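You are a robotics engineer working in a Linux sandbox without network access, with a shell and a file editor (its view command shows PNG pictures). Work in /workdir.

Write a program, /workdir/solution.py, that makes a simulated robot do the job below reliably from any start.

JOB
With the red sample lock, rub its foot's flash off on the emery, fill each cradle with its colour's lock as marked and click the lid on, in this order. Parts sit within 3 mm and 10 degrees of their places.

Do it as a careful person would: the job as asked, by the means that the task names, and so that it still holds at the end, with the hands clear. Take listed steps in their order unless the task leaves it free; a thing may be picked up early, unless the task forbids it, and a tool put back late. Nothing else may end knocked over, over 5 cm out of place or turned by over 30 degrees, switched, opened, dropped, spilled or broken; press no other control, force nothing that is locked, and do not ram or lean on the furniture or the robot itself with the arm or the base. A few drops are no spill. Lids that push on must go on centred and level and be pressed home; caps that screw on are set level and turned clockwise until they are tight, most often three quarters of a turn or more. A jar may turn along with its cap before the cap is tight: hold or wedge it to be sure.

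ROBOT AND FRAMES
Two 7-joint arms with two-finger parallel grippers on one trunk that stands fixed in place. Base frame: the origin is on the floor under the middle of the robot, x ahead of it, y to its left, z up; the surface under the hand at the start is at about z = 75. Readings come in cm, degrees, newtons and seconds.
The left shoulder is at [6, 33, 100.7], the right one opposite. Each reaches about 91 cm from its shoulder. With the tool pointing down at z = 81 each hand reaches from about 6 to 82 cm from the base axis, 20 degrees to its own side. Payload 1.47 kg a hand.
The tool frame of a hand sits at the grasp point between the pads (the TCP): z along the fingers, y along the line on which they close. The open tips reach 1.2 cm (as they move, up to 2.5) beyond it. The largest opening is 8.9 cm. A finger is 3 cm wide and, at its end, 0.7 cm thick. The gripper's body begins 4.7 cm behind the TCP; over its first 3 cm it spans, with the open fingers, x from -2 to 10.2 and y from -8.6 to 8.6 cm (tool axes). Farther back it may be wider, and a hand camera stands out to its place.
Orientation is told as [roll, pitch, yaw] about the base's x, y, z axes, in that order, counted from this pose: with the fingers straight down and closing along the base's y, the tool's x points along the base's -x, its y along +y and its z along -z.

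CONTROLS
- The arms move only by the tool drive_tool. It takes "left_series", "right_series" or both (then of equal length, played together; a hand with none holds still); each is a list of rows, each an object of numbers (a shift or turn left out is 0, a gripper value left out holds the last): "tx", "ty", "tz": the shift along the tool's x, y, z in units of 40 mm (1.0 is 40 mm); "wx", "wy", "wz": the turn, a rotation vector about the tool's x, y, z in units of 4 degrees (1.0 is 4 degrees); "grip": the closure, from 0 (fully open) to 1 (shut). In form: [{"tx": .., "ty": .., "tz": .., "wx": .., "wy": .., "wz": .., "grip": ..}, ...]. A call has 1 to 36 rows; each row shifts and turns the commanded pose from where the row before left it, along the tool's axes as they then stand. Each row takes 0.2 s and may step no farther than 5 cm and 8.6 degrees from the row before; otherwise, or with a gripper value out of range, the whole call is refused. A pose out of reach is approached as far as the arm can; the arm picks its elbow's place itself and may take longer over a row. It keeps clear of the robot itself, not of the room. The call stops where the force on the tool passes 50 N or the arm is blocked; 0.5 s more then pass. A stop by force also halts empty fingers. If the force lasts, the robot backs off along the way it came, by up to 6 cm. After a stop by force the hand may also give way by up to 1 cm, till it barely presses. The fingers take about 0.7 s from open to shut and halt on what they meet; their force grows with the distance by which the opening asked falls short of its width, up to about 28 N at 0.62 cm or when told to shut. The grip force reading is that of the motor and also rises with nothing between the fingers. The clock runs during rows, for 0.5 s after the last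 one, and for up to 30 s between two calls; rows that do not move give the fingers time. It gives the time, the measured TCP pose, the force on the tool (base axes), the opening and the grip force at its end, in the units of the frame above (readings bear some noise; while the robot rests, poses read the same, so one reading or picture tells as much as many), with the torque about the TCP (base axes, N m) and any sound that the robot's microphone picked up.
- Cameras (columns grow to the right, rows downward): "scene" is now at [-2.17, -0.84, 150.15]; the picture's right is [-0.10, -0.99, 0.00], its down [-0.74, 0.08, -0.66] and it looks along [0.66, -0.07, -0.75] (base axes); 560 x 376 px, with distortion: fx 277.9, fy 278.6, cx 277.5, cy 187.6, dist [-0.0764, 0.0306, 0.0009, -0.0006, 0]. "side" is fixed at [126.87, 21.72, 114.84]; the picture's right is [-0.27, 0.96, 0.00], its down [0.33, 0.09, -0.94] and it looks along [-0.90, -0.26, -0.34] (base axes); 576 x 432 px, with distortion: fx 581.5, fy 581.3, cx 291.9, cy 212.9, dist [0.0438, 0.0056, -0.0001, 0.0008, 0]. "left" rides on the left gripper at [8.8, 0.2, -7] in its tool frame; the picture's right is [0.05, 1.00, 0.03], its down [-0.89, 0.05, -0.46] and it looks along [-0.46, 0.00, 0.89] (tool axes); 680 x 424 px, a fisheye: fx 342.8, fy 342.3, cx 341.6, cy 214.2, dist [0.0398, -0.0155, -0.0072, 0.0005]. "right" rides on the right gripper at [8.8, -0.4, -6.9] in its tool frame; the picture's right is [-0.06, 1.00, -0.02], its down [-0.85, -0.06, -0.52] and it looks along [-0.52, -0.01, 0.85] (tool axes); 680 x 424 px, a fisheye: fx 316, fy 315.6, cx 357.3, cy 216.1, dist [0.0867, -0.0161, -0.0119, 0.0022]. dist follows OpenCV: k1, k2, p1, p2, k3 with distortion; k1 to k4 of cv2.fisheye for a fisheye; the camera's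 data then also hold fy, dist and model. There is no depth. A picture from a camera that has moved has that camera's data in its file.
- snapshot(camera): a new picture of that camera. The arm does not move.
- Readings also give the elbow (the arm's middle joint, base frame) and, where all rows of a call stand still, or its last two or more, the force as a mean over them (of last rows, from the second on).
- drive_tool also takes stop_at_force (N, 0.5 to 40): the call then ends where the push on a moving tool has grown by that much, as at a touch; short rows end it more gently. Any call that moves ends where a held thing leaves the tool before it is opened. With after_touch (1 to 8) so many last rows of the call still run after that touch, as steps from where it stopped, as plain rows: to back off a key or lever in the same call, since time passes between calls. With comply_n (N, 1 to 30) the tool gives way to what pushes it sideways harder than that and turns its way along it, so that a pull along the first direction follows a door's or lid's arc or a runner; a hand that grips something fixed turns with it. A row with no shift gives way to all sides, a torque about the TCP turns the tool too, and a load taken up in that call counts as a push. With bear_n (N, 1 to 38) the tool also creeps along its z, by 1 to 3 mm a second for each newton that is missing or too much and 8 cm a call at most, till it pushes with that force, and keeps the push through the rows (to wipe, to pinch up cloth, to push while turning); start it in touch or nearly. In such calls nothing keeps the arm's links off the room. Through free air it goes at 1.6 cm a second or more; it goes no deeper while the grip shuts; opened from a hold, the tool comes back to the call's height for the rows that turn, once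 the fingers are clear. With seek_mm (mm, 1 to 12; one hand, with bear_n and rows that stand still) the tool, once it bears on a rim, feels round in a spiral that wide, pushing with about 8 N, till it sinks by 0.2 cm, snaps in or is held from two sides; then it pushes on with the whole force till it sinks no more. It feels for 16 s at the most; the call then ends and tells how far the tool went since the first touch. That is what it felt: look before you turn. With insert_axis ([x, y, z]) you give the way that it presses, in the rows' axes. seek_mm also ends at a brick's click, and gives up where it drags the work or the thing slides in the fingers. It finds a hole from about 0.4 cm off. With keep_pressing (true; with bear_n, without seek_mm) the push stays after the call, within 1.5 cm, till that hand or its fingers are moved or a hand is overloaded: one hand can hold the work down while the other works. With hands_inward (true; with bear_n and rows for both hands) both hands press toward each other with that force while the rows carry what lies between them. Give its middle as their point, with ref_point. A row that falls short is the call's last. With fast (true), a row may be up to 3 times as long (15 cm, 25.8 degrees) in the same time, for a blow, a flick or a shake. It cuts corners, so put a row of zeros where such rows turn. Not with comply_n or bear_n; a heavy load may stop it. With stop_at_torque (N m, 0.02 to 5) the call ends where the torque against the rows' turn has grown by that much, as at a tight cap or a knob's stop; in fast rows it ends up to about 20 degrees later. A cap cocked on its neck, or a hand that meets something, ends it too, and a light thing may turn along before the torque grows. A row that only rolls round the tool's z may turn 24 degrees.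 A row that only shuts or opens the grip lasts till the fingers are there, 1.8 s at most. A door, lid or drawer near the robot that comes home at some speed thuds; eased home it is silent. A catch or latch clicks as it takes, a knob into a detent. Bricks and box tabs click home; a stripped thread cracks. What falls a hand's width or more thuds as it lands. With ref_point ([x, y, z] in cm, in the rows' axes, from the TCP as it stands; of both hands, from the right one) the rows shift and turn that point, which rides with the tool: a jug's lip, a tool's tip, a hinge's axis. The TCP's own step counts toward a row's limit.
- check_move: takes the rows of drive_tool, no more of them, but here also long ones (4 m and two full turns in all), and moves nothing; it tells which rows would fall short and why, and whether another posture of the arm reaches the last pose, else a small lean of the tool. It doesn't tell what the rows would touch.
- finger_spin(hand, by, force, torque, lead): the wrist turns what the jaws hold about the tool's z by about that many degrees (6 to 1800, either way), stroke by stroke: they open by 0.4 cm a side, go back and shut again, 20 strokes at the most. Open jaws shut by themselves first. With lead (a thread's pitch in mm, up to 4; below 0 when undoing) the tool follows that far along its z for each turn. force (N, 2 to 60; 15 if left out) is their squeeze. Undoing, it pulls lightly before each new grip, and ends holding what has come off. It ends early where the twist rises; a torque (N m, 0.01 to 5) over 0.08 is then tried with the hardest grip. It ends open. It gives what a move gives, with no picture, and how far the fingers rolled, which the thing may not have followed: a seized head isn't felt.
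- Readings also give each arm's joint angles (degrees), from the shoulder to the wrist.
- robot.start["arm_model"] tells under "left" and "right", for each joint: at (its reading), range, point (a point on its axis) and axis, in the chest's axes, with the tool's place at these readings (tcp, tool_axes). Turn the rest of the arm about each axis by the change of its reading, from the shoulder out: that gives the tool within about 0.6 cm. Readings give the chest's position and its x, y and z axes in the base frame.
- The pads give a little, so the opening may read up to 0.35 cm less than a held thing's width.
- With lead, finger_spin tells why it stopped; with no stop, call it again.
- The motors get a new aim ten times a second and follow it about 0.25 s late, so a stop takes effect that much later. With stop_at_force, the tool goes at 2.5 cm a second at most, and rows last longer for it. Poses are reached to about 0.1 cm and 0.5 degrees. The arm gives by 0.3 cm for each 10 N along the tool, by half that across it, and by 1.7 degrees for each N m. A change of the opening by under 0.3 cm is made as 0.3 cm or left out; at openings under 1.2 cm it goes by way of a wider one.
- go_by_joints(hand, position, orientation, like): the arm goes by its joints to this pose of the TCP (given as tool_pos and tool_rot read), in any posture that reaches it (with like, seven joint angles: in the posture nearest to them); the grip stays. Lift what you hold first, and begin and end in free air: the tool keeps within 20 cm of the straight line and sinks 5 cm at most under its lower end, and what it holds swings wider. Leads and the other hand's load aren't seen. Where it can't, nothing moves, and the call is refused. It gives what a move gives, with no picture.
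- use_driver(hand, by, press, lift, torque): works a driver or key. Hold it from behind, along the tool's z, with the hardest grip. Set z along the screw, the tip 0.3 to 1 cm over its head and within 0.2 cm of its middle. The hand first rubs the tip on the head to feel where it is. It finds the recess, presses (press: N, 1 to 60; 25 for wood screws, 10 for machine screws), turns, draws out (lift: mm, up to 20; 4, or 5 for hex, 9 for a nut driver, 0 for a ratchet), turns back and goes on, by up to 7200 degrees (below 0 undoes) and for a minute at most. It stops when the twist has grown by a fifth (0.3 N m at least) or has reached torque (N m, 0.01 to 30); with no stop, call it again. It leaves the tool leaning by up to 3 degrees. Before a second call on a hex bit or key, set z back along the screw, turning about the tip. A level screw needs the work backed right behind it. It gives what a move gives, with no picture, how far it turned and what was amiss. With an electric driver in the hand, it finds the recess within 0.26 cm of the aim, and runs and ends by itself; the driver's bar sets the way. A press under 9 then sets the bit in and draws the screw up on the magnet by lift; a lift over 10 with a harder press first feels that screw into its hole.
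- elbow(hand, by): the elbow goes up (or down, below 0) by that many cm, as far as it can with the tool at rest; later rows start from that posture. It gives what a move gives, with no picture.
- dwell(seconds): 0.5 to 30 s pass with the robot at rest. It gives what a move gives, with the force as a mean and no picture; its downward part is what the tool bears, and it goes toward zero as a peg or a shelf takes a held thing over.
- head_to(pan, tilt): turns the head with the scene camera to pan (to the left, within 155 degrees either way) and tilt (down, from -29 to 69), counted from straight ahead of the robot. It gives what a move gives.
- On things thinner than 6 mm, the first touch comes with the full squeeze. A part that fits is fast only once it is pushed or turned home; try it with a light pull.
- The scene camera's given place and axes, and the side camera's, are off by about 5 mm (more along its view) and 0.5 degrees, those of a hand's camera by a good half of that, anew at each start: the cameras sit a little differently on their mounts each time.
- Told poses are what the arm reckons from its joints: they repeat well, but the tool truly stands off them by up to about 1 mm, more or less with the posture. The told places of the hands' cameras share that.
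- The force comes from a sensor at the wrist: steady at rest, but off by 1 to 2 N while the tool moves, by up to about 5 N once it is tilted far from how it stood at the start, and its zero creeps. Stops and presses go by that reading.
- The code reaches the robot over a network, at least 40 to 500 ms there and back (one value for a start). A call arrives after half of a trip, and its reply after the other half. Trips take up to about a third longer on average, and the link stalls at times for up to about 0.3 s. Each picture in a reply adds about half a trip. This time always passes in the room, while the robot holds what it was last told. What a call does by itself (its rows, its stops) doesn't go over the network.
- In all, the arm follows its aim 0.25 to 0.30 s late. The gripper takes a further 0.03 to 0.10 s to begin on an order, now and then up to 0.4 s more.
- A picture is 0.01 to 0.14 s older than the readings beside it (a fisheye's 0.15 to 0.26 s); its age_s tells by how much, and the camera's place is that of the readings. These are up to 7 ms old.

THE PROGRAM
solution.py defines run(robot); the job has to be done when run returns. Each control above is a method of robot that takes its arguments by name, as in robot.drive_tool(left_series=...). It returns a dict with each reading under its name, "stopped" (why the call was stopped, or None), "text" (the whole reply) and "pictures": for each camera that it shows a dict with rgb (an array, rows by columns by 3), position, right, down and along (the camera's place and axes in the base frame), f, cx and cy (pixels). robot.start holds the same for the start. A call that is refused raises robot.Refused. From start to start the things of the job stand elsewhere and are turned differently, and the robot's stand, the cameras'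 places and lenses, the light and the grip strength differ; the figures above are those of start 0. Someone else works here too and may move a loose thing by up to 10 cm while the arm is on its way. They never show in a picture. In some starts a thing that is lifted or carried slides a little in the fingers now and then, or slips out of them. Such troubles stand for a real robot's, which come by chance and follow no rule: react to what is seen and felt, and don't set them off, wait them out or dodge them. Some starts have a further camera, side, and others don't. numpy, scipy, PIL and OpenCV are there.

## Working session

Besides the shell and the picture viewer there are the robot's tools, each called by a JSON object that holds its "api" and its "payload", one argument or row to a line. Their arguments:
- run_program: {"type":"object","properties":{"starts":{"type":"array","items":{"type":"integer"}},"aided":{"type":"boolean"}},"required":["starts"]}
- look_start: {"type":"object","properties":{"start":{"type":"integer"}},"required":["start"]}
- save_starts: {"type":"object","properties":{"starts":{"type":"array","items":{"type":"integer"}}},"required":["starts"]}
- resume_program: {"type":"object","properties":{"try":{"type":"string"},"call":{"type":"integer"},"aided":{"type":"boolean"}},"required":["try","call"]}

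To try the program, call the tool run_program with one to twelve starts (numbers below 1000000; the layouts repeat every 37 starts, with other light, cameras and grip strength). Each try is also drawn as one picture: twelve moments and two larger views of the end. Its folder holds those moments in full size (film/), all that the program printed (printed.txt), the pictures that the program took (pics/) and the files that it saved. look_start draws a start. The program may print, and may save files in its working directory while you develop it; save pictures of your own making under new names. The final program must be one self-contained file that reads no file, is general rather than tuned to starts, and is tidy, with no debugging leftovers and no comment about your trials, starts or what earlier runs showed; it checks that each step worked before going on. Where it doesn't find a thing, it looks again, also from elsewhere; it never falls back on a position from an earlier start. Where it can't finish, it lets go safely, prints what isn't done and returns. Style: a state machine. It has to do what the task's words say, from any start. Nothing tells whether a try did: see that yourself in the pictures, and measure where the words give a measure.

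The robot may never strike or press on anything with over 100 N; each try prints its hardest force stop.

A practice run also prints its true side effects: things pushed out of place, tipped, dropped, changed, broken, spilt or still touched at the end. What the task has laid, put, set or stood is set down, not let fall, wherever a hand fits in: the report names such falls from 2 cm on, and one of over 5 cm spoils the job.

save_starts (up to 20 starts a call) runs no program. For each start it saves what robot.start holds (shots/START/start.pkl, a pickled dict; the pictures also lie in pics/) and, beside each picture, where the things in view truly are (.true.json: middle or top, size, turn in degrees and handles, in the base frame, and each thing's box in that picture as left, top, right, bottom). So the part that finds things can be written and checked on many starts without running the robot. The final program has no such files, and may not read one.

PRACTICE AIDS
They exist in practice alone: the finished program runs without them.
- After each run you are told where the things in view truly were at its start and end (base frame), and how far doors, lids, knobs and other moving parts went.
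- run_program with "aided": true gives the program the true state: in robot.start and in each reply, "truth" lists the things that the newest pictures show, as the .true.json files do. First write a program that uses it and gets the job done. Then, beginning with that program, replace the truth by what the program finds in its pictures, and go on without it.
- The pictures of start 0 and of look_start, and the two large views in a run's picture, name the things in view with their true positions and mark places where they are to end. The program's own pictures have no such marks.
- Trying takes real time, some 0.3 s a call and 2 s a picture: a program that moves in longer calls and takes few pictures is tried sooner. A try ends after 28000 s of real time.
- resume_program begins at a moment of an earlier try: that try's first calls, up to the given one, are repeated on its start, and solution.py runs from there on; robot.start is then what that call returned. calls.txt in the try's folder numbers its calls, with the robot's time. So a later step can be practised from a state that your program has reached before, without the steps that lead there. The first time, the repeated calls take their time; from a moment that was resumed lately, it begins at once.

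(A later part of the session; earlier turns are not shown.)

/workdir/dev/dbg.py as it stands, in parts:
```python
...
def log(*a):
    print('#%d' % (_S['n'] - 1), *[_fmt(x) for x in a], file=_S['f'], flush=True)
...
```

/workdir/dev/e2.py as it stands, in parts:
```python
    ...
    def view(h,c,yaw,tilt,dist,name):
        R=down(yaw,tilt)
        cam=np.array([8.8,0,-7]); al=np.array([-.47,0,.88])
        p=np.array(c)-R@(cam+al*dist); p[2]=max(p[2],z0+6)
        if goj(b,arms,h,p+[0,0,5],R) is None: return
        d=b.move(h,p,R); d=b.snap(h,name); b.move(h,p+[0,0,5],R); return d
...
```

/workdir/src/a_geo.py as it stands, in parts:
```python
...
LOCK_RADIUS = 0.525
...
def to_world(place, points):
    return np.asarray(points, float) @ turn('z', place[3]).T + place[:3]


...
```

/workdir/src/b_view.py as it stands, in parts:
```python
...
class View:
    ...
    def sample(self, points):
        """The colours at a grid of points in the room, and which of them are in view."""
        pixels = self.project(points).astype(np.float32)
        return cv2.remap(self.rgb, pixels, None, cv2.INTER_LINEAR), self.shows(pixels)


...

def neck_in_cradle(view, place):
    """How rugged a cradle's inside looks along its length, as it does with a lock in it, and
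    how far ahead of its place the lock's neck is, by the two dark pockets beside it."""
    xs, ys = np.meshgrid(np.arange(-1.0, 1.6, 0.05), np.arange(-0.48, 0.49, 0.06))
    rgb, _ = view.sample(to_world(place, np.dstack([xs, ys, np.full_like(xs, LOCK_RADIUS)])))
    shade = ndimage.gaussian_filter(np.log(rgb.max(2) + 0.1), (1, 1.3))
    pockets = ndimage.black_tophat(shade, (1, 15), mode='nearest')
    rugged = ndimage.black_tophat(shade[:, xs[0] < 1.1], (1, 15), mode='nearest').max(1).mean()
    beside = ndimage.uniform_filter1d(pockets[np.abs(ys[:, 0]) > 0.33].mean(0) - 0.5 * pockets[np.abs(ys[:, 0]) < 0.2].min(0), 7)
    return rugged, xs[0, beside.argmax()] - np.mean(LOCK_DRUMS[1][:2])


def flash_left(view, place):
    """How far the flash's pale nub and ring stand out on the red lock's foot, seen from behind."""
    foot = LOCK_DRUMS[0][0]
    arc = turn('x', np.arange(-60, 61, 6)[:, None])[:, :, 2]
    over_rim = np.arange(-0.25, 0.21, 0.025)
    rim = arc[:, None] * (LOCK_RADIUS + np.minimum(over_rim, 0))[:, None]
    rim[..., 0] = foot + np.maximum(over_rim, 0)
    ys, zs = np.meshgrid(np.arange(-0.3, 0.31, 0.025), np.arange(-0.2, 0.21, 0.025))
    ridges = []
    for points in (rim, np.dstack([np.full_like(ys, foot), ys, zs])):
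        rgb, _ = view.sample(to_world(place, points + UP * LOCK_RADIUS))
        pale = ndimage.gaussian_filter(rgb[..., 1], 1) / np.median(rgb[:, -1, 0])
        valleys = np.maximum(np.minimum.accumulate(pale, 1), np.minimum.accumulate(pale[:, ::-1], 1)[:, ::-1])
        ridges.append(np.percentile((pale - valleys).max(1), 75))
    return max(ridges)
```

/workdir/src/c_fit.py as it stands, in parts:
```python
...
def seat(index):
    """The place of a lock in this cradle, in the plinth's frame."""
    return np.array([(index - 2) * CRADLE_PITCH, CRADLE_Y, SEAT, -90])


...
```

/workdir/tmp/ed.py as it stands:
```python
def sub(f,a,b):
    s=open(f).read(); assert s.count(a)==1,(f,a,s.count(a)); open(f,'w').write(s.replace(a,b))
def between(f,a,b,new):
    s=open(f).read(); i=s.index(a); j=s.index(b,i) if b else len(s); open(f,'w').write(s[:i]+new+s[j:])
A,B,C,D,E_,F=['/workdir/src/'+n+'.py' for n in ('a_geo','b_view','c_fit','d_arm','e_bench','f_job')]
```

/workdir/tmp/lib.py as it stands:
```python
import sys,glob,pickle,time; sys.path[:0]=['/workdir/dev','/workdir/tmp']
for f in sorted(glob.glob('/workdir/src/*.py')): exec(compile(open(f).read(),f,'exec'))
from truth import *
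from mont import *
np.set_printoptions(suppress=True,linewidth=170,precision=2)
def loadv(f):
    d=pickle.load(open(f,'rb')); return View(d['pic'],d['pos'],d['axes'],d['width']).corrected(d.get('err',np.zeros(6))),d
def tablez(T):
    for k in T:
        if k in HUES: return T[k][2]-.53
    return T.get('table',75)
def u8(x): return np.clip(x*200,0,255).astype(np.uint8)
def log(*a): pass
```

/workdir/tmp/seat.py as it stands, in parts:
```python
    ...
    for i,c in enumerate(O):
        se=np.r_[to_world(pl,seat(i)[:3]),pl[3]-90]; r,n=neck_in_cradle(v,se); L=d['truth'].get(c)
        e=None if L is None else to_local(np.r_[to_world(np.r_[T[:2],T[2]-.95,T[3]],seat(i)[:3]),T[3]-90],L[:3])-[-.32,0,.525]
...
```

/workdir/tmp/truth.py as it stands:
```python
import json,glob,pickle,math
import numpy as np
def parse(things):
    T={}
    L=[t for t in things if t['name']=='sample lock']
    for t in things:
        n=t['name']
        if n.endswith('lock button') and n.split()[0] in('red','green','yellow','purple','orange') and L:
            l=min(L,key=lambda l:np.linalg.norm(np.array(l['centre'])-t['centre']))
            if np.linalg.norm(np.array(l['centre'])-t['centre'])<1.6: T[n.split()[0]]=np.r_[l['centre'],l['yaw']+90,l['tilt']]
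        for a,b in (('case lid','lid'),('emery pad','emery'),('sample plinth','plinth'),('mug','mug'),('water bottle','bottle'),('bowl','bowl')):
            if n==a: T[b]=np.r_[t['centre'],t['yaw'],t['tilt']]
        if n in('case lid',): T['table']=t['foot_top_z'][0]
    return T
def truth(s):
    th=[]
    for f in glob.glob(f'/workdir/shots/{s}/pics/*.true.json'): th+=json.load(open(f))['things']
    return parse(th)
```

View /workdir/tmp/m.png

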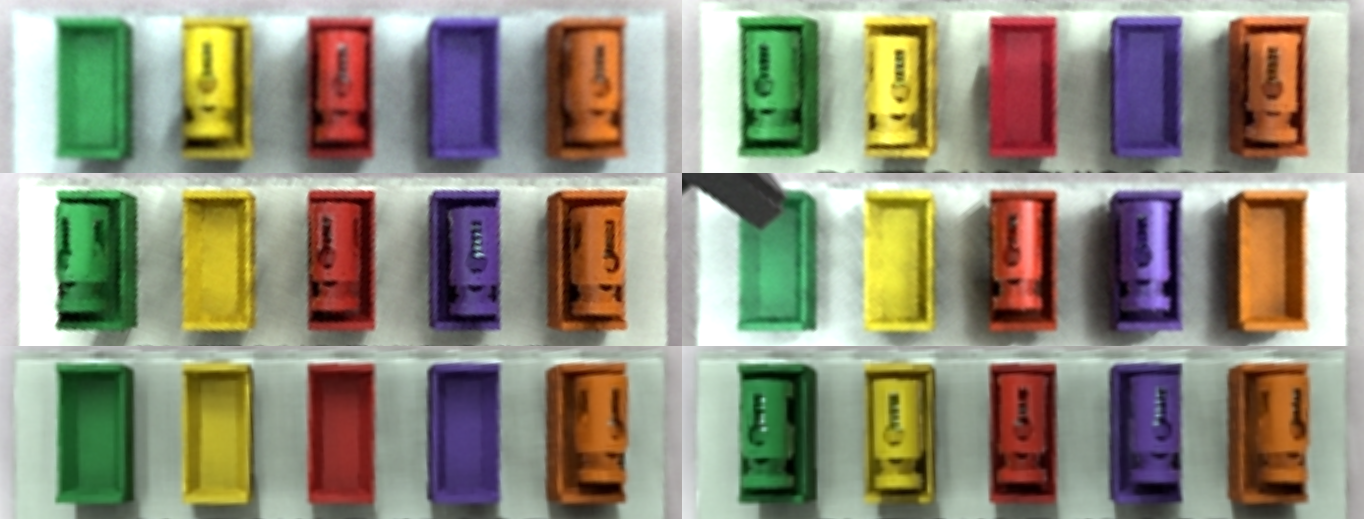

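```bash
cd /workdir && python3 - <<'E'
exec(open('tmp/ed.py').read())
between(B,'def neck_in_cradle','def flash_left','''def seatedness(view, place):
    """How plainly a lock's neck shows where it belongs in a cradle: two pockets that are darker
    than the barrel behind them, the button's head before them and the neck between them."""
    xs, ys = np.meshgrid(np.arange(-0.3, 1.5, 0.03), np.arange(-0.69, 0.7, 0.03))
    rgb, seen = view.sample(to_world(place, np.dstack([xs, ys, np.full_like(xs, LOCK_RADIUS)])))
    shade = np.log(rgb.max(2) + 0.1)
    depths = []
    for ahead, aside in itertools.product(np.linspace(-0.22, 0.22, 7), (-0.08, 0, 0.08)):
        x, y = xs - ahead, ys - aside
        barrel, neck, head = (np.abs(x - middle) < half for middle, half in ((0.25, 0.12), (0.66, 0.14), (1.04, 0.07)))
        sides = [np.abs(y - side) < 0.08 for side in (-0.44, 0.44)]
        depths.append(np.mean([min(shade[zone].mean() for zone in (barrel & side, head & side, neck & (np.abs(y) < 0.2)))
                               - shade[neck & side].mean() for side in sides]))
    return max(depths) * seen.all()


''')
sub('tmp/seat.py',"r,n=neck_in_cradle(v,se)","r,n=seatedness(v,se),max(seatedness(v,np.r_[to_world(se,[k,0,0]),se[3]]) for k in (-.45,.45))")
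E
python3 tmp/seat.py 020;python3 tmp/seat.py 017 018
```

```text
82 [(0.15, -0.01, -0.11, -0.0, 'o020_7/049_'), (0.23, -0.01, -0.08, -0.0, 'g020_5/035_'), (0.23, 0.02, -0.0, -0.0, 'g020_0/093_'), (0.26, -0.02, 0.01, -0.0, 'g020_5/072_'), (0.26, 0.01, -0.11, -0.0, 'o020_7/043_'), (0.27, 0.04, -0.11, -0.0, 'o020_7/025_'), (0.3, 0.05, 0.02, -0.0, 'o020_0/075_'), (0.31, 0.01, -0.08, -0.0, 'g020_5/029_')]
108 [(0.03, 'p020_7/019_'), (0.03, 'y020_7/025_'), (0.04, 'r020_7/006_'), (0.04, 'r020_7/019_'), (0.05, 'y020_7/019_'), (0.05, 'y020_7/043_'), (0.06, 'o020_5/006_'), (0.06, 'p020_7/025_')]
[(0.48, -0.09, 0.04, -0.0, 'g020_7/049_'), (0.56, -0.08, 0.04, -0.0, 'g020_7/043_'), (0.43, -0.07, 0.02, -0.0, 'o020_0/084_'), (0.33, -0.04, -0.08, -0.0, 'g020_5/053_'), (0.52, -0.03, -0.03, -0.0, 'o020_1/064_'), (0.32, -0.03, -0.08, -0.0, 'g020_5/047_')] [(0.81, 0.17, -0.06, 0.1, 'r020_6/025_'), (0.77, 0.18, -0.02, 0.1, 'p020_6/033_'), (0.58, 0.19, 0.12, -0.0, 'y020_5/072_'), (0.61, 0.29, 0.04, -0.0, 'p020_1/058_'), (0.72, 0.32, -0.02, 0.1, 'p020_6/031_'), (0.68, 0.38, 0.04, -0.0, 'p020_1/064_')]
high []
52 [(0.0, 0.0, -0.09, 0.1, 'g018_3/068_'), (0.05, 0.01, 0.03, 0.1, 'r018_3/068_'), (0.1, 0.02, -0.12, -0.0, 'p018_3/068_'), (0.11, 0.1, -0.02, -0.0, 'g018_2/097_'), (0.15, 0.08, -0.02, -0.0, 'g018_2/069_'), (0.18, -0.09, 0.05, -0.0, 'g017_0/063_'), (0.2, -0.02, -0.02, -0.0, 'g018_2/111_'), (0.2, 0.06, -0.02, -0.0, 'g018_2/125_')]
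78 [(0.03, 'y018_5/088_'), (0.04, 'o018_2/041_'), (0.04, 'o018_3/062_'), (0.04, 'o018_5/054_'), (0.04, 'p018_2/031_'), (0.04, 'p018_5/020_'), (0.04, 'r018_5/088_'), (0.05, 'o018_2/003_')]
[(0.18, -0.09, 0.05, -0.0, 'g017_0/063_'), (0.24, -0.04, 0.04, -0.0, 'o017_0/063_'), (0.37, -0.04, 0.01, -0.0, 'p017_4/046_'), (0.34, -0.03, -0.08, -0.0, 'r017_4/046_'), (0.31, -0.03, -0.1, -0.0, 'y018_2/041_'), (0.2, -0.02, -0.02, -0.0, 'g018_2/111_')] [(0.35, 0.13, -0.0, -0.0, 'r018_1/085_'), (0.25, 0.13, -0.06, 0.1, 'p018_3/062_'), (0.34, 0.14, -0.09, -0.0, 'g018_1/085_'), (0.35, 0.15, -0.09, -0.0, 'g018_1/090_'), (0.58, 0.16, -0.08, -0.0, 'p018_2/111_'), (0.62, 0.19, -0.1, -0.0, 'o018_2/097_')]
high []
```

```bash
cd /workdir && wc -l src/*.py dev/*.py && cat mk.sh && cat src/a_geo.py src/b_view.py
```

```text
   95 src/a_geo.py
  244 src/b_view.py
  139 src/c_fit.py
  173 src/d_arm.py
  249 src/e_bench.py
  391 src/f_job.py
   48 dev/base0.py
   23 dev/cam0.py
   37 dev/dbg.py
   30 dev/e1.py
   21 dev/e10.py
   19 dev/e11.py
   23 dev/e2.py
   14 dev/e3.py
   32 dev/e4.py
   31 dev/e5.py
   20 dev/e6.py
   31 dev/e7.py
   25 dev/e8.py
   21 dev/e9.py
   37 dev/fit0.py
   42 dev/kin0.py
   14 dev/mont.py
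 1759 total
#!/bin/sh
# dev build: sources + debugging hooks
(cat src/*.py; echo; echo; sed -n '/^def parse/,/^    return T/p' tmp/truth.py; cat dev/dbg.py) > solution.py
python3 -m py_compile solution.py
"""Rub the flash off the red lock, fill the plinth's cradles and click the lid on.

Lengths are in cm and angles in degrees. A thing's "place" is (x, y, z, yaw): the middle of its
underside and the way its long axis points (a lock's: toward its button).
"""
import copy
import itertools
import math

import cv2
import numpy as np
from scipy import linalg, ndimage
from scipy.optimize import linear_sum_assignment
from scipy.spatial import ConvexHull
from scipy.spatial.transform import Rotation

UP = np.array([0.0, 0.0, 1.0])
TOOL_DOWN = np.diag([-1.0, 1.0, -1.0])
ROUGH_TABLE = 75.0

# Each colour's usual hue, and the mix of R, G and B in which it stands out from a pale ground.
HUES = {'red': 0, 'orange': 23, 'yellow': 52, 'green': 136, 'purple': 256}
MIXES = {'red': (1, -.6, -.4), 'orange': (1, 0, -1), 'yellow': (.5, .5, -1),
         'green': (-.8, 1, -.2), 'purple': (.1, -1, .9)}

SIZES = {'plinth': (16.0, 5.4, 2.6), 'lid': (16.0, 5.4, 2.7), 'emery': (12.0, 7.0, 1.4),
         **{colour: (2.3, 1.05, 1.05) for colour in HUES}}
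LOCK_RADIUS = 0.525
LOCK_DRUMS = ((-1.15, 0.47, LOCK_RADIUS), (0.47, 0.93, 0.39), (0.93, 1.15, 0.49))  # from, to, radius
CRADLE_PITCH, CRADLE_Y = 2.8, 0.6
DECK, SEAT, CRADLE_TOP = 0.92, 1.45, 1.9  # heights over the table
LID_HOME = 0.3  # the height of the lid's rim on the plinth

NARROW, WIDE = 1.9, 7.4  # openings for a lock and for the lid
HOVER = 4.0
SAG = 1.0  # room for the lid to slide down in the fingers
RUB_TILT, RUB_FORCE, STROKE = 73, 6, 2.2


# ---------------------------------------------------------------- geometry

def turn(axis, degrees):
    return Rotation.from_euler(axis, degrees, degrees=True).as_matrix()


def downward(yaw, tilt=0.0):
    """Tool axes with the fingers down; a positive tilt raises the camera's side."""
    return turn('z', yaw) @ TOOL_DOWN @ turn('y', tilt)


def angle_between(axes, other):
    return math.degrees(Rotation.from_matrix(axes.T @ other).magnitude())


def wrap(degrees, period=360):
    return (degrees + period / 2) % period - period / 2


def heading(vector):
    return math.degrees(math.atan2(vector[1], vector[0]))


def to_world(place, points):
    return np.asarray(points, float) @ turn('z', place[3]).T + place[:3]


def to_local(place, points):
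    return (np.asarray(points, float) - place[:3]) @ turn('z', place[3])


def box(xs, ys, zs):
    return np.array(list(itertools.product(xs, ys, zs)), float)


def tip_length(width):
    """How far the fingertips reach beyond the TCP at this opening."""
    return math.sqrt(5.5 ** 2 - (width / 2 - 0.9) ** 2) - 3.004


def fingertips(width):
    return box((-1.5, 0, 1.5), (-width / 2 - 0.7, width / 2 + 0.7), [tip_length(width)])


def footprint(name, place, count=2):
    """A grid of points over the ground that a thing stands on."""
    shares = np.linspace(-0.5, 0.5, count)
    return to_world(place, box(shares, shares, [0]) * SIZES[name])


def gap_to(name, place, points):
    """Level distance of points from a thing's footprint."""
    beyond = np.abs(to_local(place, points)[..., :2]) - np.array(SIZES[name][:2]) / 2
    return np.linalg.norm(np.maximum(beyond, 0), axis=-1)


# ---------------------------------------------------------------- pictures

class View:
    """One picture of a hand's fisheye camera."""

    def __init__(self, picture, tool_pos, tool_axes, width):
        self.rgb = np.asarray(picture['rgb'], np.float32)
        self.origin = np.array(picture['position'], float)
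        self.axes = Rotation.from_matrix(
            np.array([picture['right'], picture['down'], picture['along']], float).T).as_matrix()
        self.focal = np.array([picture['f'], picture['fy']])
        self.centre = np.array([picture['cx'], picture['cy']])
        self.lens = np.r_[picture['dist'][3::-1], 1.0]
        self.tool_pos, self.tool_axes, self.width = tool_pos, tool_axes, width
        self.open = self._open_pixels(width)
        self._balance()

    def _open_pixels(self, width):
        """Where the picture shows the room: inside the lens's circle and off the fingers."""
        mask = np.zeros(self.rgb.shape[:2], np.uint8)
        cv2.circle(mask, tuple(self.centre.astype(int).tolist()), int(1.05 * self.focal[0]), 1, -1)
        mask[:3], mask[-3:], mask[:, :3], mask[:, -3:] = 0, 0, 0, 0
        for side in (-1, 1):
            for ys, zs in (((-0.1, 0.9), (0, tip_length(width) + 0.1)), ((-0.1, 1.5), (-3, tip_length(width) - 1.5)),
                           ((-0.3, 3.5), (-6, tip_length(width) - 4.3))):
                corners = box((-1.6, 0, 1.7), side * (width / 2 + np.array(ys)), np.linspace(*zs, 3))
                pixels = self.project(corners @ self.tool_axes.T + self.tool_pos)
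                cv2.fillConvexPoly(mask, cv2.convexHull(pixels.round().astype(np.int32)), 0)
        return cv2.erode(mask, np.ones((9, 9), np.uint8))

    def _balance(self):
        """Scale the colours so that the pale cloth reads about (1, 1, 1) whatever the light."""
        pixels = self.rgb[self.open > 0][::7]
        pale = pixels[pixels.mean(1) >= np.percentile(pixels.mean(1), 35)]
        unclipped = pale[pale.max(1) < 250]
        cast = np.median(unclipped if len(unclipped) > 0.1 * len(pale) else pale, axis=0) + 1
        white = cast / cast.mean() * (np.percentile(pale.mean(1), 60) + 1)
        self.rgb = np.minimum(self.rgb / white, 255 / white.max()).astype(np.float32)

    def corrected(self, error):
        """This view with the camera shifted and turned along its own axes."""
        view = copy.copy(self)
        view.origin = self.origin + self.axes @ error[:3]
        view.axes = self.axes @ Rotation.from_rotvec(np.radians(error[3:])).as_matrix()
        return view

    def from_tool(self):
        """This view in the tool's frame, the fingers included."""
        view = copy.copy(self)
        view.origin, view.axes = (self.origin - self.tool_pos) @ self.tool_axes, self.tool_axes.T @ self.axes
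        view.open = np.pad(np.ones_like(self.open)[4:-4, 4:-4], 4)
        return view

    def project(self, points):
        local = (np.asarray(points, float) - self.origin) @ self.axes
        radius = np.hypot(local[..., 0], local[..., 1]) + 1e-12
        angle = np.minimum(np.arctan2(radius, local[..., 2]), 1.4)
        scale = angle * np.polyval(self.lens, angle * angle) / radius
        return local[..., :2] * scale[..., None] * self.focal + self.centre

    def shows(self, pixels):
        return ndimage.map_coordinates(self.open, [pixels[..., 1], pixels[..., 0]], order=0) > 0

    def sample(self, points):
        """The colours at a grid of points in the room, and which of them are in view."""
        pixels = self.project(points).astype(np.float32)
        return cv2.remap(self.rgb, pixels, None, cv2.INTER_LINEAR), self.shows(pixels)


class Plan:
    """A view laid out on a level plane, as if seen from above: rows along y, columns along x."""

    def __init__(self, view, z, cells):
        height = view.origin[2] - z
        middle = view.origin[:2] + view.axes[:2, 2] * height * 0.7
        self.cell = 3.2 * height / cells
        self.corner, self.z = middle - self.cell * cells / 2, z
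        steps = np.arange(cells) * self.cell
        xs, ys = np.meshgrid(self.corner[0] + steps, self.corner[1] + steps)
        self.rgb, self.seen = view.sample(np.dstack([xs, ys, np.full_like(xs, z)]))

    def point(self, column, row):
        return np.r_[self.corner + self.cell * np.array([column, row]), self.z]


def colour_patches(view, z):
    """The vivid patches about as big as a lock or a cradle, as (hue, place, length, width)."""
    plan = Plan(view, z, 720)
    hue, saturation, value = cv2.split(cv2.cvtColor(cv2.GaussianBlur(plan.rgb, (0, 0), 1), cv2.COLOR_RGB2HSV))
    vivid = (saturation > np.where(np.abs(hue - 200) < 110, 0.28, 0.38)) & (saturation * value > 0.1) & plan.seen
    seam = np.zeros_like(vivid)
    for axis in (0, 1):
        seam |= (np.abs(wrap(np.roll(hue, 2, axis) - np.roll(hue, -2, axis))) > 16) \
            & np.roll(vivid, 2, axis) & np.roll(vivid, -2, axis)
    labels, _ = ndimage.label(ndimage.binary_opening(ndimage.binary_fill_holes(vivid & ~seam)))
    patches = []
    for label, window in enumerate(ndimage.find_objects(labels), 1):
        inside = labels[window] == label
        if 0.7 < inside.sum() * plan.cell ** 2 < 10:
            cells = np.argwhere(inside)[:, ::-1] + [window[1].start, window[0].start]
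            spread, axes = np.linalg.eigh(np.cov(cells.T))
            width, length = np.sqrt(12 * np.abs(spread)) * plan.cell
            place = np.r_[plan.point(*cells.mean(0)), heading(axes[:, 1])]
            mean = plan.rgb[window][inside].mean(0)[None, None]
            patches.append((float(cv2.cvtColor(mean, cv2.COLOR_RGB2HSV)[0, 0, 0]), place, length, width))
    return patches


def lettering(view, place):
    """How much fine print there is along the plinth's -y side."""
    xs, ys = np.meshgrid(np.arange(-5, 5, 0.05), np.arange(-1.9, -1.3, 0.05))
    rgb, seen = view.sample(to_world(place, np.dstack([xs, ys, np.full_like(xs, DECK)])))
    line = rgb.max(2).mean(0)
    fine = ndimage.gaussian_filter1d(line, 1) - ndimage.gaussian_filter1d(line, 4)
    return np.median(np.abs(fine) * seen.all(0) * (np.ptp(rgb, axis=2).max(0) < 0.25))


def spot_plinth(view, table):
    """Both ways to read the row of cradles, as (the plinth's place, the colours along its +x)."""
    cradles = [(hue, place[:2]) for hue, place, length, width in colour_patches(view, table + 1.5)
               if 2.4 < length < 5 and 1.0 < width < 3]
    readings = []
    for (_, first), (_, last) in itertools.permutations(cradles, 2):
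        hues = [hue for spot in np.linspace(first, last, 5) for hue, middle in cradles
                if np.linalg.norm(middle - spot) < 0.7]
        if len(hues) == 5 and abs(np.linalg.norm(last - first) / (4 * CRADLE_PITCH) - 1) < 0.15:
            _, matches = linear_sum_assignment(wrap(np.subtract.outer(hues, list(HUES.values()))) ** 2)
            place = np.r_[(first + last) / 2, table, heading(last - first)]
            place[:3] = to_world(place, [0, -CRADLE_Y, 0])
            readings.append((place, [list(HUES)[match] for match in matches]))
    return readings


def spot_locks(view, table):
    """The hues and rough places (either way round) of what looks like a coloured lock lying free."""
    ring = 2.2 * turn('z', np.arange(0, 360, 15)[:, None])[:, :, 0]
    locks = []
    for hue, place, length, width in colour_patches(view, table + LOCK_RADIUS):
        around, seen = view.sample((place[:3] + ring)[None])
        free = (seen & (around.min(2) > 0.35) & (np.ptp(around, axis=2) < 0.25)).mean() > 0.5
        steep = np.linalg.norm((place[:3] - view.origin)[:2]) < 1.3 * (view.origin[2] - table)
        if 1.6 < length < 3.3 and 0.7 < width < 1.7 and free and steep:
            locks.append((hue, place - [0, 0, LOCK_RADIUS, 0]))
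    return locks


def spot_block(view, table, name):
    """The place of the lid or the emery, a dark block with four straight edges, and how sure that is."""
    length, width, height = SIZES[name]
    plan = Plan(view, table, int(13 * (view.origin[2] - table)))
    size, cell = len(plan.rgb), plan.cell
    shade = np.log(np.clip(cv2.GaussianBlur(plan.rgb, (0, 0), 0.8), 0.15, 1.2))
    level, cool = shade.mean(2), shade[..., 1:].mean(2) - shade[..., 0]
    grey = (np.ptp(shade, axis=2) < 0.55) & (level > -1.6)
    if name == 'lid':
        filling = np.clip((cool - np.median(cool[plan.seen & grey & (level > -0.3)])) / 0.05, 0, 1)
        darkness = 2 * cool - level
    else:
        filling = np.clip((-level - 0.1) / 0.15, 0, 1) * (shade[..., 2] - shade[..., 0] < 0.02)
        darkness = -level
    layers = np.dstack([darkness, filling * grey, plan.seen]).astype(np.float32)
    eye = (view.origin[:2] - plan.corner) / cell
    grow = (view.origin[2] - table) / (view.origin[2] - table - height)
    best, place = 0, None
    halves = np.array([length, width]) / 2 / cell
    for yaw in range(0, 180, 4):
        spin = turn('z', yaw)[:2, :2]
        start = size / 2 - spin @ [size / 2, size / 2]
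        foot, top = (cv2.warpAffine(layers, np.c_[spin * scale, eye + (start - eye) * scale], (size, size),
                                    flags=cv2.INTER_LINEAR | cv2.WARP_INVERSE_MAP) for scale in (1, grow))
        sides = []
        for axis in (0, 1):
            strip = (1, int(1.8 * halves[1])) if axis == 0 else (int(1.8 * halves[0]), 1)
            ahead = np.indices((size, size))[1 - axis] - ((eye - start) @ spin)[axis]
            for sign in (-1, 1):
                edges = []
                for layer in (foot, top):
                    step = np.roll(layer[..., 0], sign, 1 - axis) - np.roll(layer[..., 0], -sign, 1 - axis)
                    edge = cv2.blur(np.where(layer[..., 2] > 0.99, np.clip(step / 0.15, 0, 1), 0.3), strip)
                    edges.append(np.roll(edge, -sign * round(halves[axis]), 1 - axis))
                sides.append(np.where((sign * ahead < -halves[axis]) & (name == 'lid'), *edges))
        inside = cv2.blur(np.where(top[..., 2] > 0.99, top[..., 1], 0.3), tuple((1.7 * halves).astype(int).tolist()))
        scores = inside * (np.min(sides, axis=0) + np.mean(sides, axis=0)) / 2
        _, score, _, peak = cv2.minMaxLoc(0.8 * scores + 0.2 * cv2.GaussianBlur(scores, (0, 0), 1.5))
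        if score > best:
            best, place = score, np.r_[plan.point(*(start + spin @ peak)), yaw]
    return place, best


def necking(view, place):
    """How much slimmer a lock is ahead of its middle than behind: positive if its button is ahead."""
    xs, ys = np.meshgrid([-0.75, -0.65, -0.55, 0.55, 0.65, 0.75], np.arange(-0.8, 0.81, 0.02))
    rgb, _ = view.sample(to_world(place, np.dstack([xs, ys, np.full_like(xs, LOCK_RADIUS)])))
    saturation = np.ptp(rgb, axis=2) / (rgb.max(2) + 0.02)
    ground, body = np.median(saturation[np.abs(ys) > 0.7]), np.median(saturation[np.abs(ys) < 0.3])
    widths = np.clip(2 * (saturation - ground) / max(body - ground, 0.05) - 0.5, 0, 1)
    widths = np.where(np.abs(ys) < 0.25, 1, widths).sum(0) * 0.02
    return widths[:3].mean() - widths[3:].mean()


def held_shift(view, offset, axes):
    """How far ahead of its place in this grasp a lock sits, by its end away from the camera."""
    view = view.from_tool()
    away = -np.sign(axes[0, 0])
    xs, ys = np.meshgrid(np.arange(0.1, 2.3, 0.02), (-0.2, 0, 0.2))
    rgb, _ = view.sample((np.dstack([xs * away, ys, 1.02 - ys ** 2]) - offset) @ axes)
    pale = ndimage.grey_opening(rgb.min((0, 2)), 15)
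    rise = ndimage.gaussian_filter1d(np.sqrt(pale), 4, order=1, mode='nearest')
    return (xs[0, rise.argmax()] - SIZES['red'][0] / 2) * away


def seatedness(view, place):
    """How plainly a lock's neck shows where it belongs in a cradle: two pockets that are darker
    than the barrel behind them, the button's head before them and the neck between them."""
    xs, ys = np.meshgrid(np.arange(-0.3, 1.5, 0.03), np.arange(-0.69, 0.7, 0.03))
    rgb, seen = view.sample(to_world(place, np.dstack([xs, ys, np.full_like(xs, LOCK_RADIUS)])))
    shade = np.log(rgb.max(2) + 0.1)
    depths = []
    for ahead, aside in itertools.product(np.linspace(-0.22, 0.22, 7), (-0.08, 0, 0.08)):
        x, y = xs - ahead, ys - aside
        barrel, neck, head = (np.abs(x - middle) < half for middle, half in ((0.25, 0.12), (0.66, 0.14), (1.04, 0.07)))
        sides = [np.abs(y - side) < 0.08 for side in (-0.44, 0.44)]
        depths.append(np.mean([min(shade[zone].mean() for zone in (barrel & side, head & side, neck & (np.abs(y) < 0.2)))
                               - shade[neck & side].mean() for side in sides]))
    return max(depths) * seen.all()


def flash_left(view, place):
    """How far the flash's pale nub and ring stand out on the red lock's foot, seen from behind."""
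    foot = LOCK_DRUMS[0][0]
    arc = turn('x', np.arange(-60, 61, 6)[:, None])[:, :, 2]
    over_rim = np.arange(-0.25, 0.21, 0.025)
    rim = arc[:, None] * (LOCK_RADIUS + np.minimum(over_rim, 0))[:, None]
    rim[..., 0] = foot + np.maximum(over_rim, 0)
    ys, zs = np.meshgrid(np.arange(-0.3, 0.31, 0.025), np.arange(-0.2, 0.21, 0.025))
    ridges = []
    for points in (rim, np.dstack([np.full_like(ys, foot), ys, zs])):
        rgb, _ = view.sample(to_world(place, points + UP * LOCK_RADIUS))
        pale = ndimage.gaussian_filter(rgb[..., 1], 1) / np.median(rgb[:, -1, 0])
        valleys = np.maximum(np.minimum.accumulate(pale, 1), np.minimum.accumulate(pale[:, ::-1], 1)[:, ::-1])
        ridges.append(np.percentile((pale - valleys).max(1), 75))
    return max(ridges)
```

```bash
cd /workdir && cat src/c_fit.py src/d_arm.py
```

```text
# ---------------------------------------------------------------- fitting shapes to outlines
# A shape is a list of convex parts: (corners, colour mix). A part with no mix only hides others.

def solve(misses, values, tolerance):
    """Gauss-Newton steps that give little weight to misses beyond the tolerance."""
    for _ in range(5):
        now = misses(values)
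        slopes = np.transpose([misses(values + step) - now for step in np.eye(len(values)) * 1e-4]) * 1e4
        weights = 1 / np.hypot(1, now / tolerance)
        values = values - np.linalg.lstsq(slopes * weights[:, None], now * weights, rcond=None)[0]
    return values


def lock_shape(mix, place=np.zeros(4)):
    circle = turn('x', np.arange(0, 360, 18)[:, None])[:, :, 1]
    return [(to_world(place, np.vstack([circle * radius + [x, 0, LOCK_RADIUS] for x in ends])), mix)
            for *ends, radius in LOCK_DRUMS]


def seat(index):
    """The place of a lock in this cradle, in the plinth's frame."""
    return np.array([(index - 2) * CRADLE_PITCH, CRADLE_Y, SEAT, -90])


def plinth_shape(order, filled):
    shape = []
    for index, colour in enumerate(order):
        for ys, zs in (((-1.55, 1.55), (DECK, 1.72)), ((-1.55, -1.35), (1.72, CRADLE_TOP)),
                       ((1.35, 1.55), (1.72, CRADLE_TOP))):
            shape.append((box((-0.725, 0.725), ys, zs) + seat(index)[:3] * [1, 1, 0], MIXES[colour]))
        if colour in filled:
            shape += lock_shape(None, seat(index))
    return shape


def lid_shape():
    return [(box((-0.5, 0.5), (-0.5, 0.5), (0, 1)) * SIZES['lid'], (-2.5, 0.3, 1.5))]


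def finger_shape(width):
    """Each finger's pad, plate and rib, and the knuckle that hides their roots."""
    dark = (-0.4, -0.4, -0.4)
    parts = ((1.43, (0, 0.19), (-3.5, -0.17), dark), (1.6, (0.19, 0.69), (-3.5, -0.26), dark),
             (0.7, (0.69, 1.43), (-3.5, -1.055), dark), (1.6, (-0.15, 1.45), (-6, -3.2), None))
    return [(box((-half, half), side * (width / 2 + np.array(ys)), tip_length(width) + np.array(zs)), mix)
            for side in (-1, 1) for half, ys, zs, mix in parts]


def outline(view, shape, place):
    """Points on the shape's outline (in its own frame), their outward normals in the picture, their mixes."""
    eye = to_local(place, view.origin)
    facing = Rotation.align_vectors([-eye], [UP])[0].as_matrix()

    def flat(points):
        local = (points - eye) @ facing
        return local[:, :2] / local[:, 2:] * view.focal[0]

    hulls = [ConvexHull(flat(corners)) for corners, _ in shape]
    found = []
    for (corners, mix), hull in zip(shape, hulls):
        if mix is None:
            continue
        ring = np.r_[hull.vertices, hull.vertices[0]]
        run = np.r_[0, np.cumsum(np.linalg.norm(np.diff(hull.points[ring], axis=0), axis=1))]
        marks = np.arange(1, run[-1] - 0.1, 2.0)
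        points, ahead = (np.transpose([np.interp(marks + step, run, column) for column in corners[ring].T])
                         for step in (0, 0.01))
        just_outside = flat(points) + (flat(ahead) - flat(points))[:, ::-1] * [150, -150]
        free = np.ones(len(points), bool)
        for other in hulls:
            free &= (just_outside @ other.equations[:, :2].T + other.equations[:, 2]).max(1) > 0
        along = view.project(to_world(place, ahead)) - view.project(to_world(place, points))
        normals = along[:, ::-1] * [1, -1] / np.linalg.norm(along, axis=1, keepdims=True)
        found.append(np.c_[points, normals, np.tile(mix, (len(points), 1))][free])
    return np.split(np.vstack(found), [3, 5], axis=1)


class Edges:
    """The edges that a picture has within `reach` pixels of a shape's outline."""

    def __init__(self, view, shape, place, reach):
        points, normals, mixes = outline(view, shape, place)
        pixels = view.project(to_world(place, points))
        steps = np.arange(-reach - 1, reach + 1.1, 0.5)
        across = (pixels[:, None] + normals[:, None] * steps[:, None]).astype(np.float32)
        profiles = (cv2.remap(view.rgb, across, None, cv2.INTER_LINEAR) * mixes[:, None]).sum(2)
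        falls = -2 * ndimage.gaussian_filter1d(profiles, 1.4, axis=1, order=1, mode='nearest')
        peaks = falls[:, 2:-2].argmax(1) + 2
        before, top, after = (falls[np.arange(len(peaks)), peaks + step] for step in (-1, 0, 1))
        offsets = steps[peaks] + np.clip((before - after) / (before - 2 * top + after - 1e-9), -1, 1) / 4
        shown = view.shows(pixels)
        good = shown & (top > 0.03) & (top >= before) & (top >= after)
        self.points, self.normals = points[good], normals[good]
        self.pixels = (pixels + normals * offsets[:, None])[good]
        self.expected = (normals.T * np.where(shown, 1, 0.15)) @ normals

    def misses(self, view, place):
        return ((view.project(to_world(place, self.points)) - self.pixels) * self.normals).sum(1)

    def support(self, view, place):
        """The share of the outline that the edges bear out, in the direction where it is least."""
        if len(self.points) < 15:
            return 0.0
        misses = self.misses(view, place)
        close = np.exp(-(misses - np.clip(np.median(misses), -1, 1)) ** 2)
        return linalg.eigvalsh((self.normals.T * close) @ self.normals, self.expected)[0]


def fit_shape(view, shape, place, reaches=(8, 5, 3, 2), free_height=False):
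    """Refine a place; also gives the picture's support for it."""
    free = np.diag([1.0, 1.0, float(free_height), 10.0])
    for reach in reaches:
        edges = Edges(view, shape, place, reach)
        # The fifth unknown is how far blur draws all edges inward.
        step = solve(lambda step: np.r_[edges.misses(view, place + free @ step[:4]) - step[4], step],
                     np.zeros(5), reach / 3)
        place = place + free @ step[:4]
    return place, edges.support(view, place)


def fit_lock(view, colour, rough):
    """A lock's place, the right way round, and the support for it."""
    shape = lock_shape(MIXES[colour])
    place, _ = fit_shape(view, shape, rough, (8, 5))
    return fit_shape(view, shape, place + [0, 0, 0, 180 * (necking(view, place) < 0)])


def fit_camera(views):
    """How a camera sits off its told place, from the fingers in its pictures; and the support."""
    error, origin = np.zeros(6), np.zeros(4)
    views = [view.from_tool() for view in views]
    for reach in (22, 16, 10, 6, 4, 2):
        edges = [Edges(view.corrected(error), finger_shape(view.width), origin, reach) for view in views]
        error = solve(lambda error: np.concatenate(
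            [found.misses(view.corrected(error), origin) for view, found in zip(views, edges)]
            + [np.repeat(error * [0.2, 0.2, 0.2, 1, 1, 1], 100)]), error, reach / 3)
    return error, min(found.support(view.corrected(error), origin) for view, found in zip(views, edges))


# ---------------------------------------------------------------- arms

class Setback(Exception):
    """A step did not work; the state machine decides what to do about it."""


class Chain:
    """An arm's kinematics, for many postures at once (joint angles in radians)."""

    def __init__(self, start, side):
        model, chest = start['arm_model'][side], np.array(start['chest axes']).T
        self.at = np.radians(model['at'])
        self.low, self.high = np.radians(np.array(model['range']) + [14, -14]).T
        self.low[3] = math.radians(46)  # keeps the elbow short of straight
        self.points = np.array(model['point']) @ chest.T + start['chest position']
        self.axes = np.array(model['axis']) @ chest.T
        self.tcp = chest @ model['tcp'] + start['chest position']
        self.tool = Rotation.from_matrix(chest @ np.array(model['tool_axes']).T).as_matrix()
        self.shoulder = self.points[0]

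    def forward(self, joints):
        """The TCP, the tool's axes, and each joint's point and axis."""
        spin, shift, points, axes = np.eye(3)[None], np.zeros((len(joints), 3)), [], []
        for point, axis, angle in zip(self.points, self.axes, (joints - self.at).T):
            points.append(spin @ point + shift)
            spin = spin @ Rotation.from_rotvec(np.outer(angle, axis)).as_matrix()
            axes.append(spin @ axis)
            shift = points[-1] - spin @ point
        return spin @ self.tcp + shift, spin @ self.tool, np.stack(points, 1), np.stack(axes, 1)

    def inverse(self, positions, orientations):
        """Elbow-up postures for these poses, and which of them reach well within the joints' ranges."""
        joints = np.tile(np.radians([0, 20, 0, 90, 0, 70, 0]), (len(positions), 1))
        offsets = positions - self.shoulder
        joints[:, 0] = np.arctan2(offsets[:, 1], offsets[:, 0]) * np.sign(self.axes[0, 2])
        moving = [0, 1, 3, 4, 5, 6]
        for count in range(24):
            tcp, tool, points, axes = self.forward(joints)
            if count == 0:
                rest = tool.transpose(0, 2, 1) @ orientations
                roll = np.arctan2(rest[:, 1, 0] - rest[:, 0, 1], rest[:, 0, 0] + rest[:, 1, 1])
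                joints[:, 6] = roll * np.sign(self.axes[6] @ self.tool[:, 2])
                continue
            miss = np.c_[(positions - tcp) / 30,
                         Rotation.from_matrix(orientations @ tool.transpose(0, 2, 1)).as_rotvec()]
            rates = np.concatenate([np.cross(axes, tcp[:, None] - points) / 30, axes], 2)[:, moving]
            step = np.linalg.solve(rates @ rates.transpose(0, 2, 1) + 2e-3 * np.eye(6), rates @ miss[..., None])[..., 0]
            joints[:, moving] += step * np.minimum(1, 0.4 / (np.abs(step).max(1, keepdims=True) + 1e-9))
            joints[:, :6] = np.clip(joints[:, :6], self.low[:6], self.high[:6])
            joints[:, 6] = wrap(joints[:, 6], 2 * np.pi)
        return joints, (np.linalg.norm(miss, axis=1) < 2e-3) & (np.abs(joints[:, 6]) < self.high[6])

    def balls(self, joints, width):
        """Middles and radii of balls that stand for the arm; the first six are the fingertips."""
        half = width / 2
        hand = np.r_[fingertips(width), box((-1.5, 1.5), (-half - 1.5, half + 1.5), [-1]),
                     box((-2, 2), (-half - 4.2, half + 4.2), [-4.7]),
                     box((-3.7, 3.7), (-6, 0, 6), [-8.5]), box((7.5, 10.5), (-2.5, 2.5), [-6]),
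                     box([12], (-2.5, 2.5), [-10]), box([-6], (-2, 0, 2), (-8.5, -10.5, -12.5))]
        wrist = box([0], [0], (-15, -19, -23, -27))
        tcp, tool, points, _ = self.forward(joints)
        middles = np.concatenate([np.r_[hand, wrist] @ tool.transpose(0, 2, 1) + tcp[:, None],
                                  np.linspace(points[:, 5], points[:, 3], 4, axis=1)], 1)
        return middles, np.r_[np.zeros(len(hand)), np.full(4, 4.6), np.full(4, 6.5)]


class Arm:
    """One arm's readings and plain moves. `readings` is shared by both arms."""

    def __init__(self, robot, side, readings):
        self.robot, self.side, self.readings = robot, side, readings
        self.chain = Chain(robot.start, side)
        self.camera_error, self.calibrated = np.zeros(6), False
        self.sounds = []
        self.last_view = self._view(robot.start['pictures'][side])

    @property
    def position(self):
        return np.array(self.readings[self.side + '_tool_pos'], float)

    @property
    def axes(self):
        return turn('xyz', self.readings[self.side + '_tool_rot']) @ TOOL_DOWN

    @property
    def joints(self):
        return np.radians(self.readings[self.side + '_joint angles'])

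    @property
    def width(self):
        return self.readings[self.side + '_width']

    @property
    def force(self):
        return np.array(self.readings[self.side + '_wrist_force'], float)

    def drive(self, rows, **options):
        for first in range(0, len(rows), 36):
            reply = self.robot.drive_tool(**{self.side + '_series': rows[first:first + 36]}, **options)
            self.readings.update(reply)
            self.sounds += [reply['heard']] if reply.get('heard') else []
            if reply['stopped']:
                break
        return reply

    def rows(self, poses, step):
        """Rows that lead from the present pose through these poses."""
        rows, here, axes = [], self.position, self.axes
        for position, orientation in poses:
            spin = Rotation.from_matrix(axes.T @ orientation).as_rotvec()
            count = math.ceil(max(np.linalg.norm(position - here) / step, angle_between(axes, orientation) / 8, 1))
            for _ in range(count):
                values = np.r_[axes.T @ (position - here), np.degrees(spin)] / count / 4
                rows.append(dict(zip(('tx', 'ty', 'tz', 'wx', 'wy', 'wz'), values.tolist())))
                axes = axes @ Rotation.from_rotvec(spin / count).as_matrix()
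            here = position
        return rows

    def is_at(self, position, axes, cm, degrees):
        return np.linalg.norm(self.position - position) < cm and angle_between(self.axes, axes) < degrees

    def follow(self, poses, step=3.5):
        reply = self.drive(self.rows(poses, step))
        if reply['stopped'] or not self.is_at(*poses[-1], 1.0, 4):
            raise Setback(f"the {self.side} hand fell short: {reply['stopped']}")

    def move(self, position, axes=None, step=2.0):
        self.follow([(position, self.axes if axes is None else axes)], step)

    def rise(self, height):
        self.drive(self.rows([(self.position + UP * height, self.axes)], 1.5))

    def settle(self, position, axes):
        """Go to a pose nearby as exactly as the arm can."""
        for _ in range(2):
            if not self.is_at(position, axes, 0.04, 0.2):
                self.move(position, axes)

    def approach(self, position, axes):
        """Come straight down to a pose, stopping at anything in the way."""
        self.settle(np.r_[position[:2], self.position[2]], axes)
        if self.drive(self.rows([(position, axes)], 0.4), stop_at_force=5)['stopped']:
            raise Setback('something is in the way')
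        self.settle(position, axes)

    def touch(self, depth, force=2.5):
        """Sink by up to `depth`; tells whether something was met."""
        return bool(self.drive(self.rows([(self.position - UP * depth, self.axes)], 0.07),
                               stop_at_force=force)['stopped'])

    def bear(self, rows, force, **options):
        """Play rows while pushing straight down."""
        return self.drive(rows, bear_n=force, insert_axis=(self.axes.T @ -UP).tolist(), **options)

    def open_to(self, width):
        if abs(self.width - width) > 0.15:
            self.drive([{'grip': 1 - width / 8.89}])

    def jump(self, position, axes):
        """Go by the joints, high over the table, into the elbow-up posture."""
        joints, _ = self.chain.inverse(position[None], axes[None])
        angles = Rotation.from_matrix(axes @ TOOL_DOWN).as_euler('xyz', degrees=True)
        self.readings.update(self.robot.go_by_joints(hand=self.side, position=position.tolist(),
                                                     orientation=angles.tolist(), like=np.degrees(joints[0]).tolist()))

    def _view(self, picture):
        return View(picture, self.position, self.axes, self.width).corrected(self.camera_error)

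    def look(self):
        self.last_view = self._view(self.robot.snapshot(camera=self.side)['pictures'][self.side])
        return self.last_view
```

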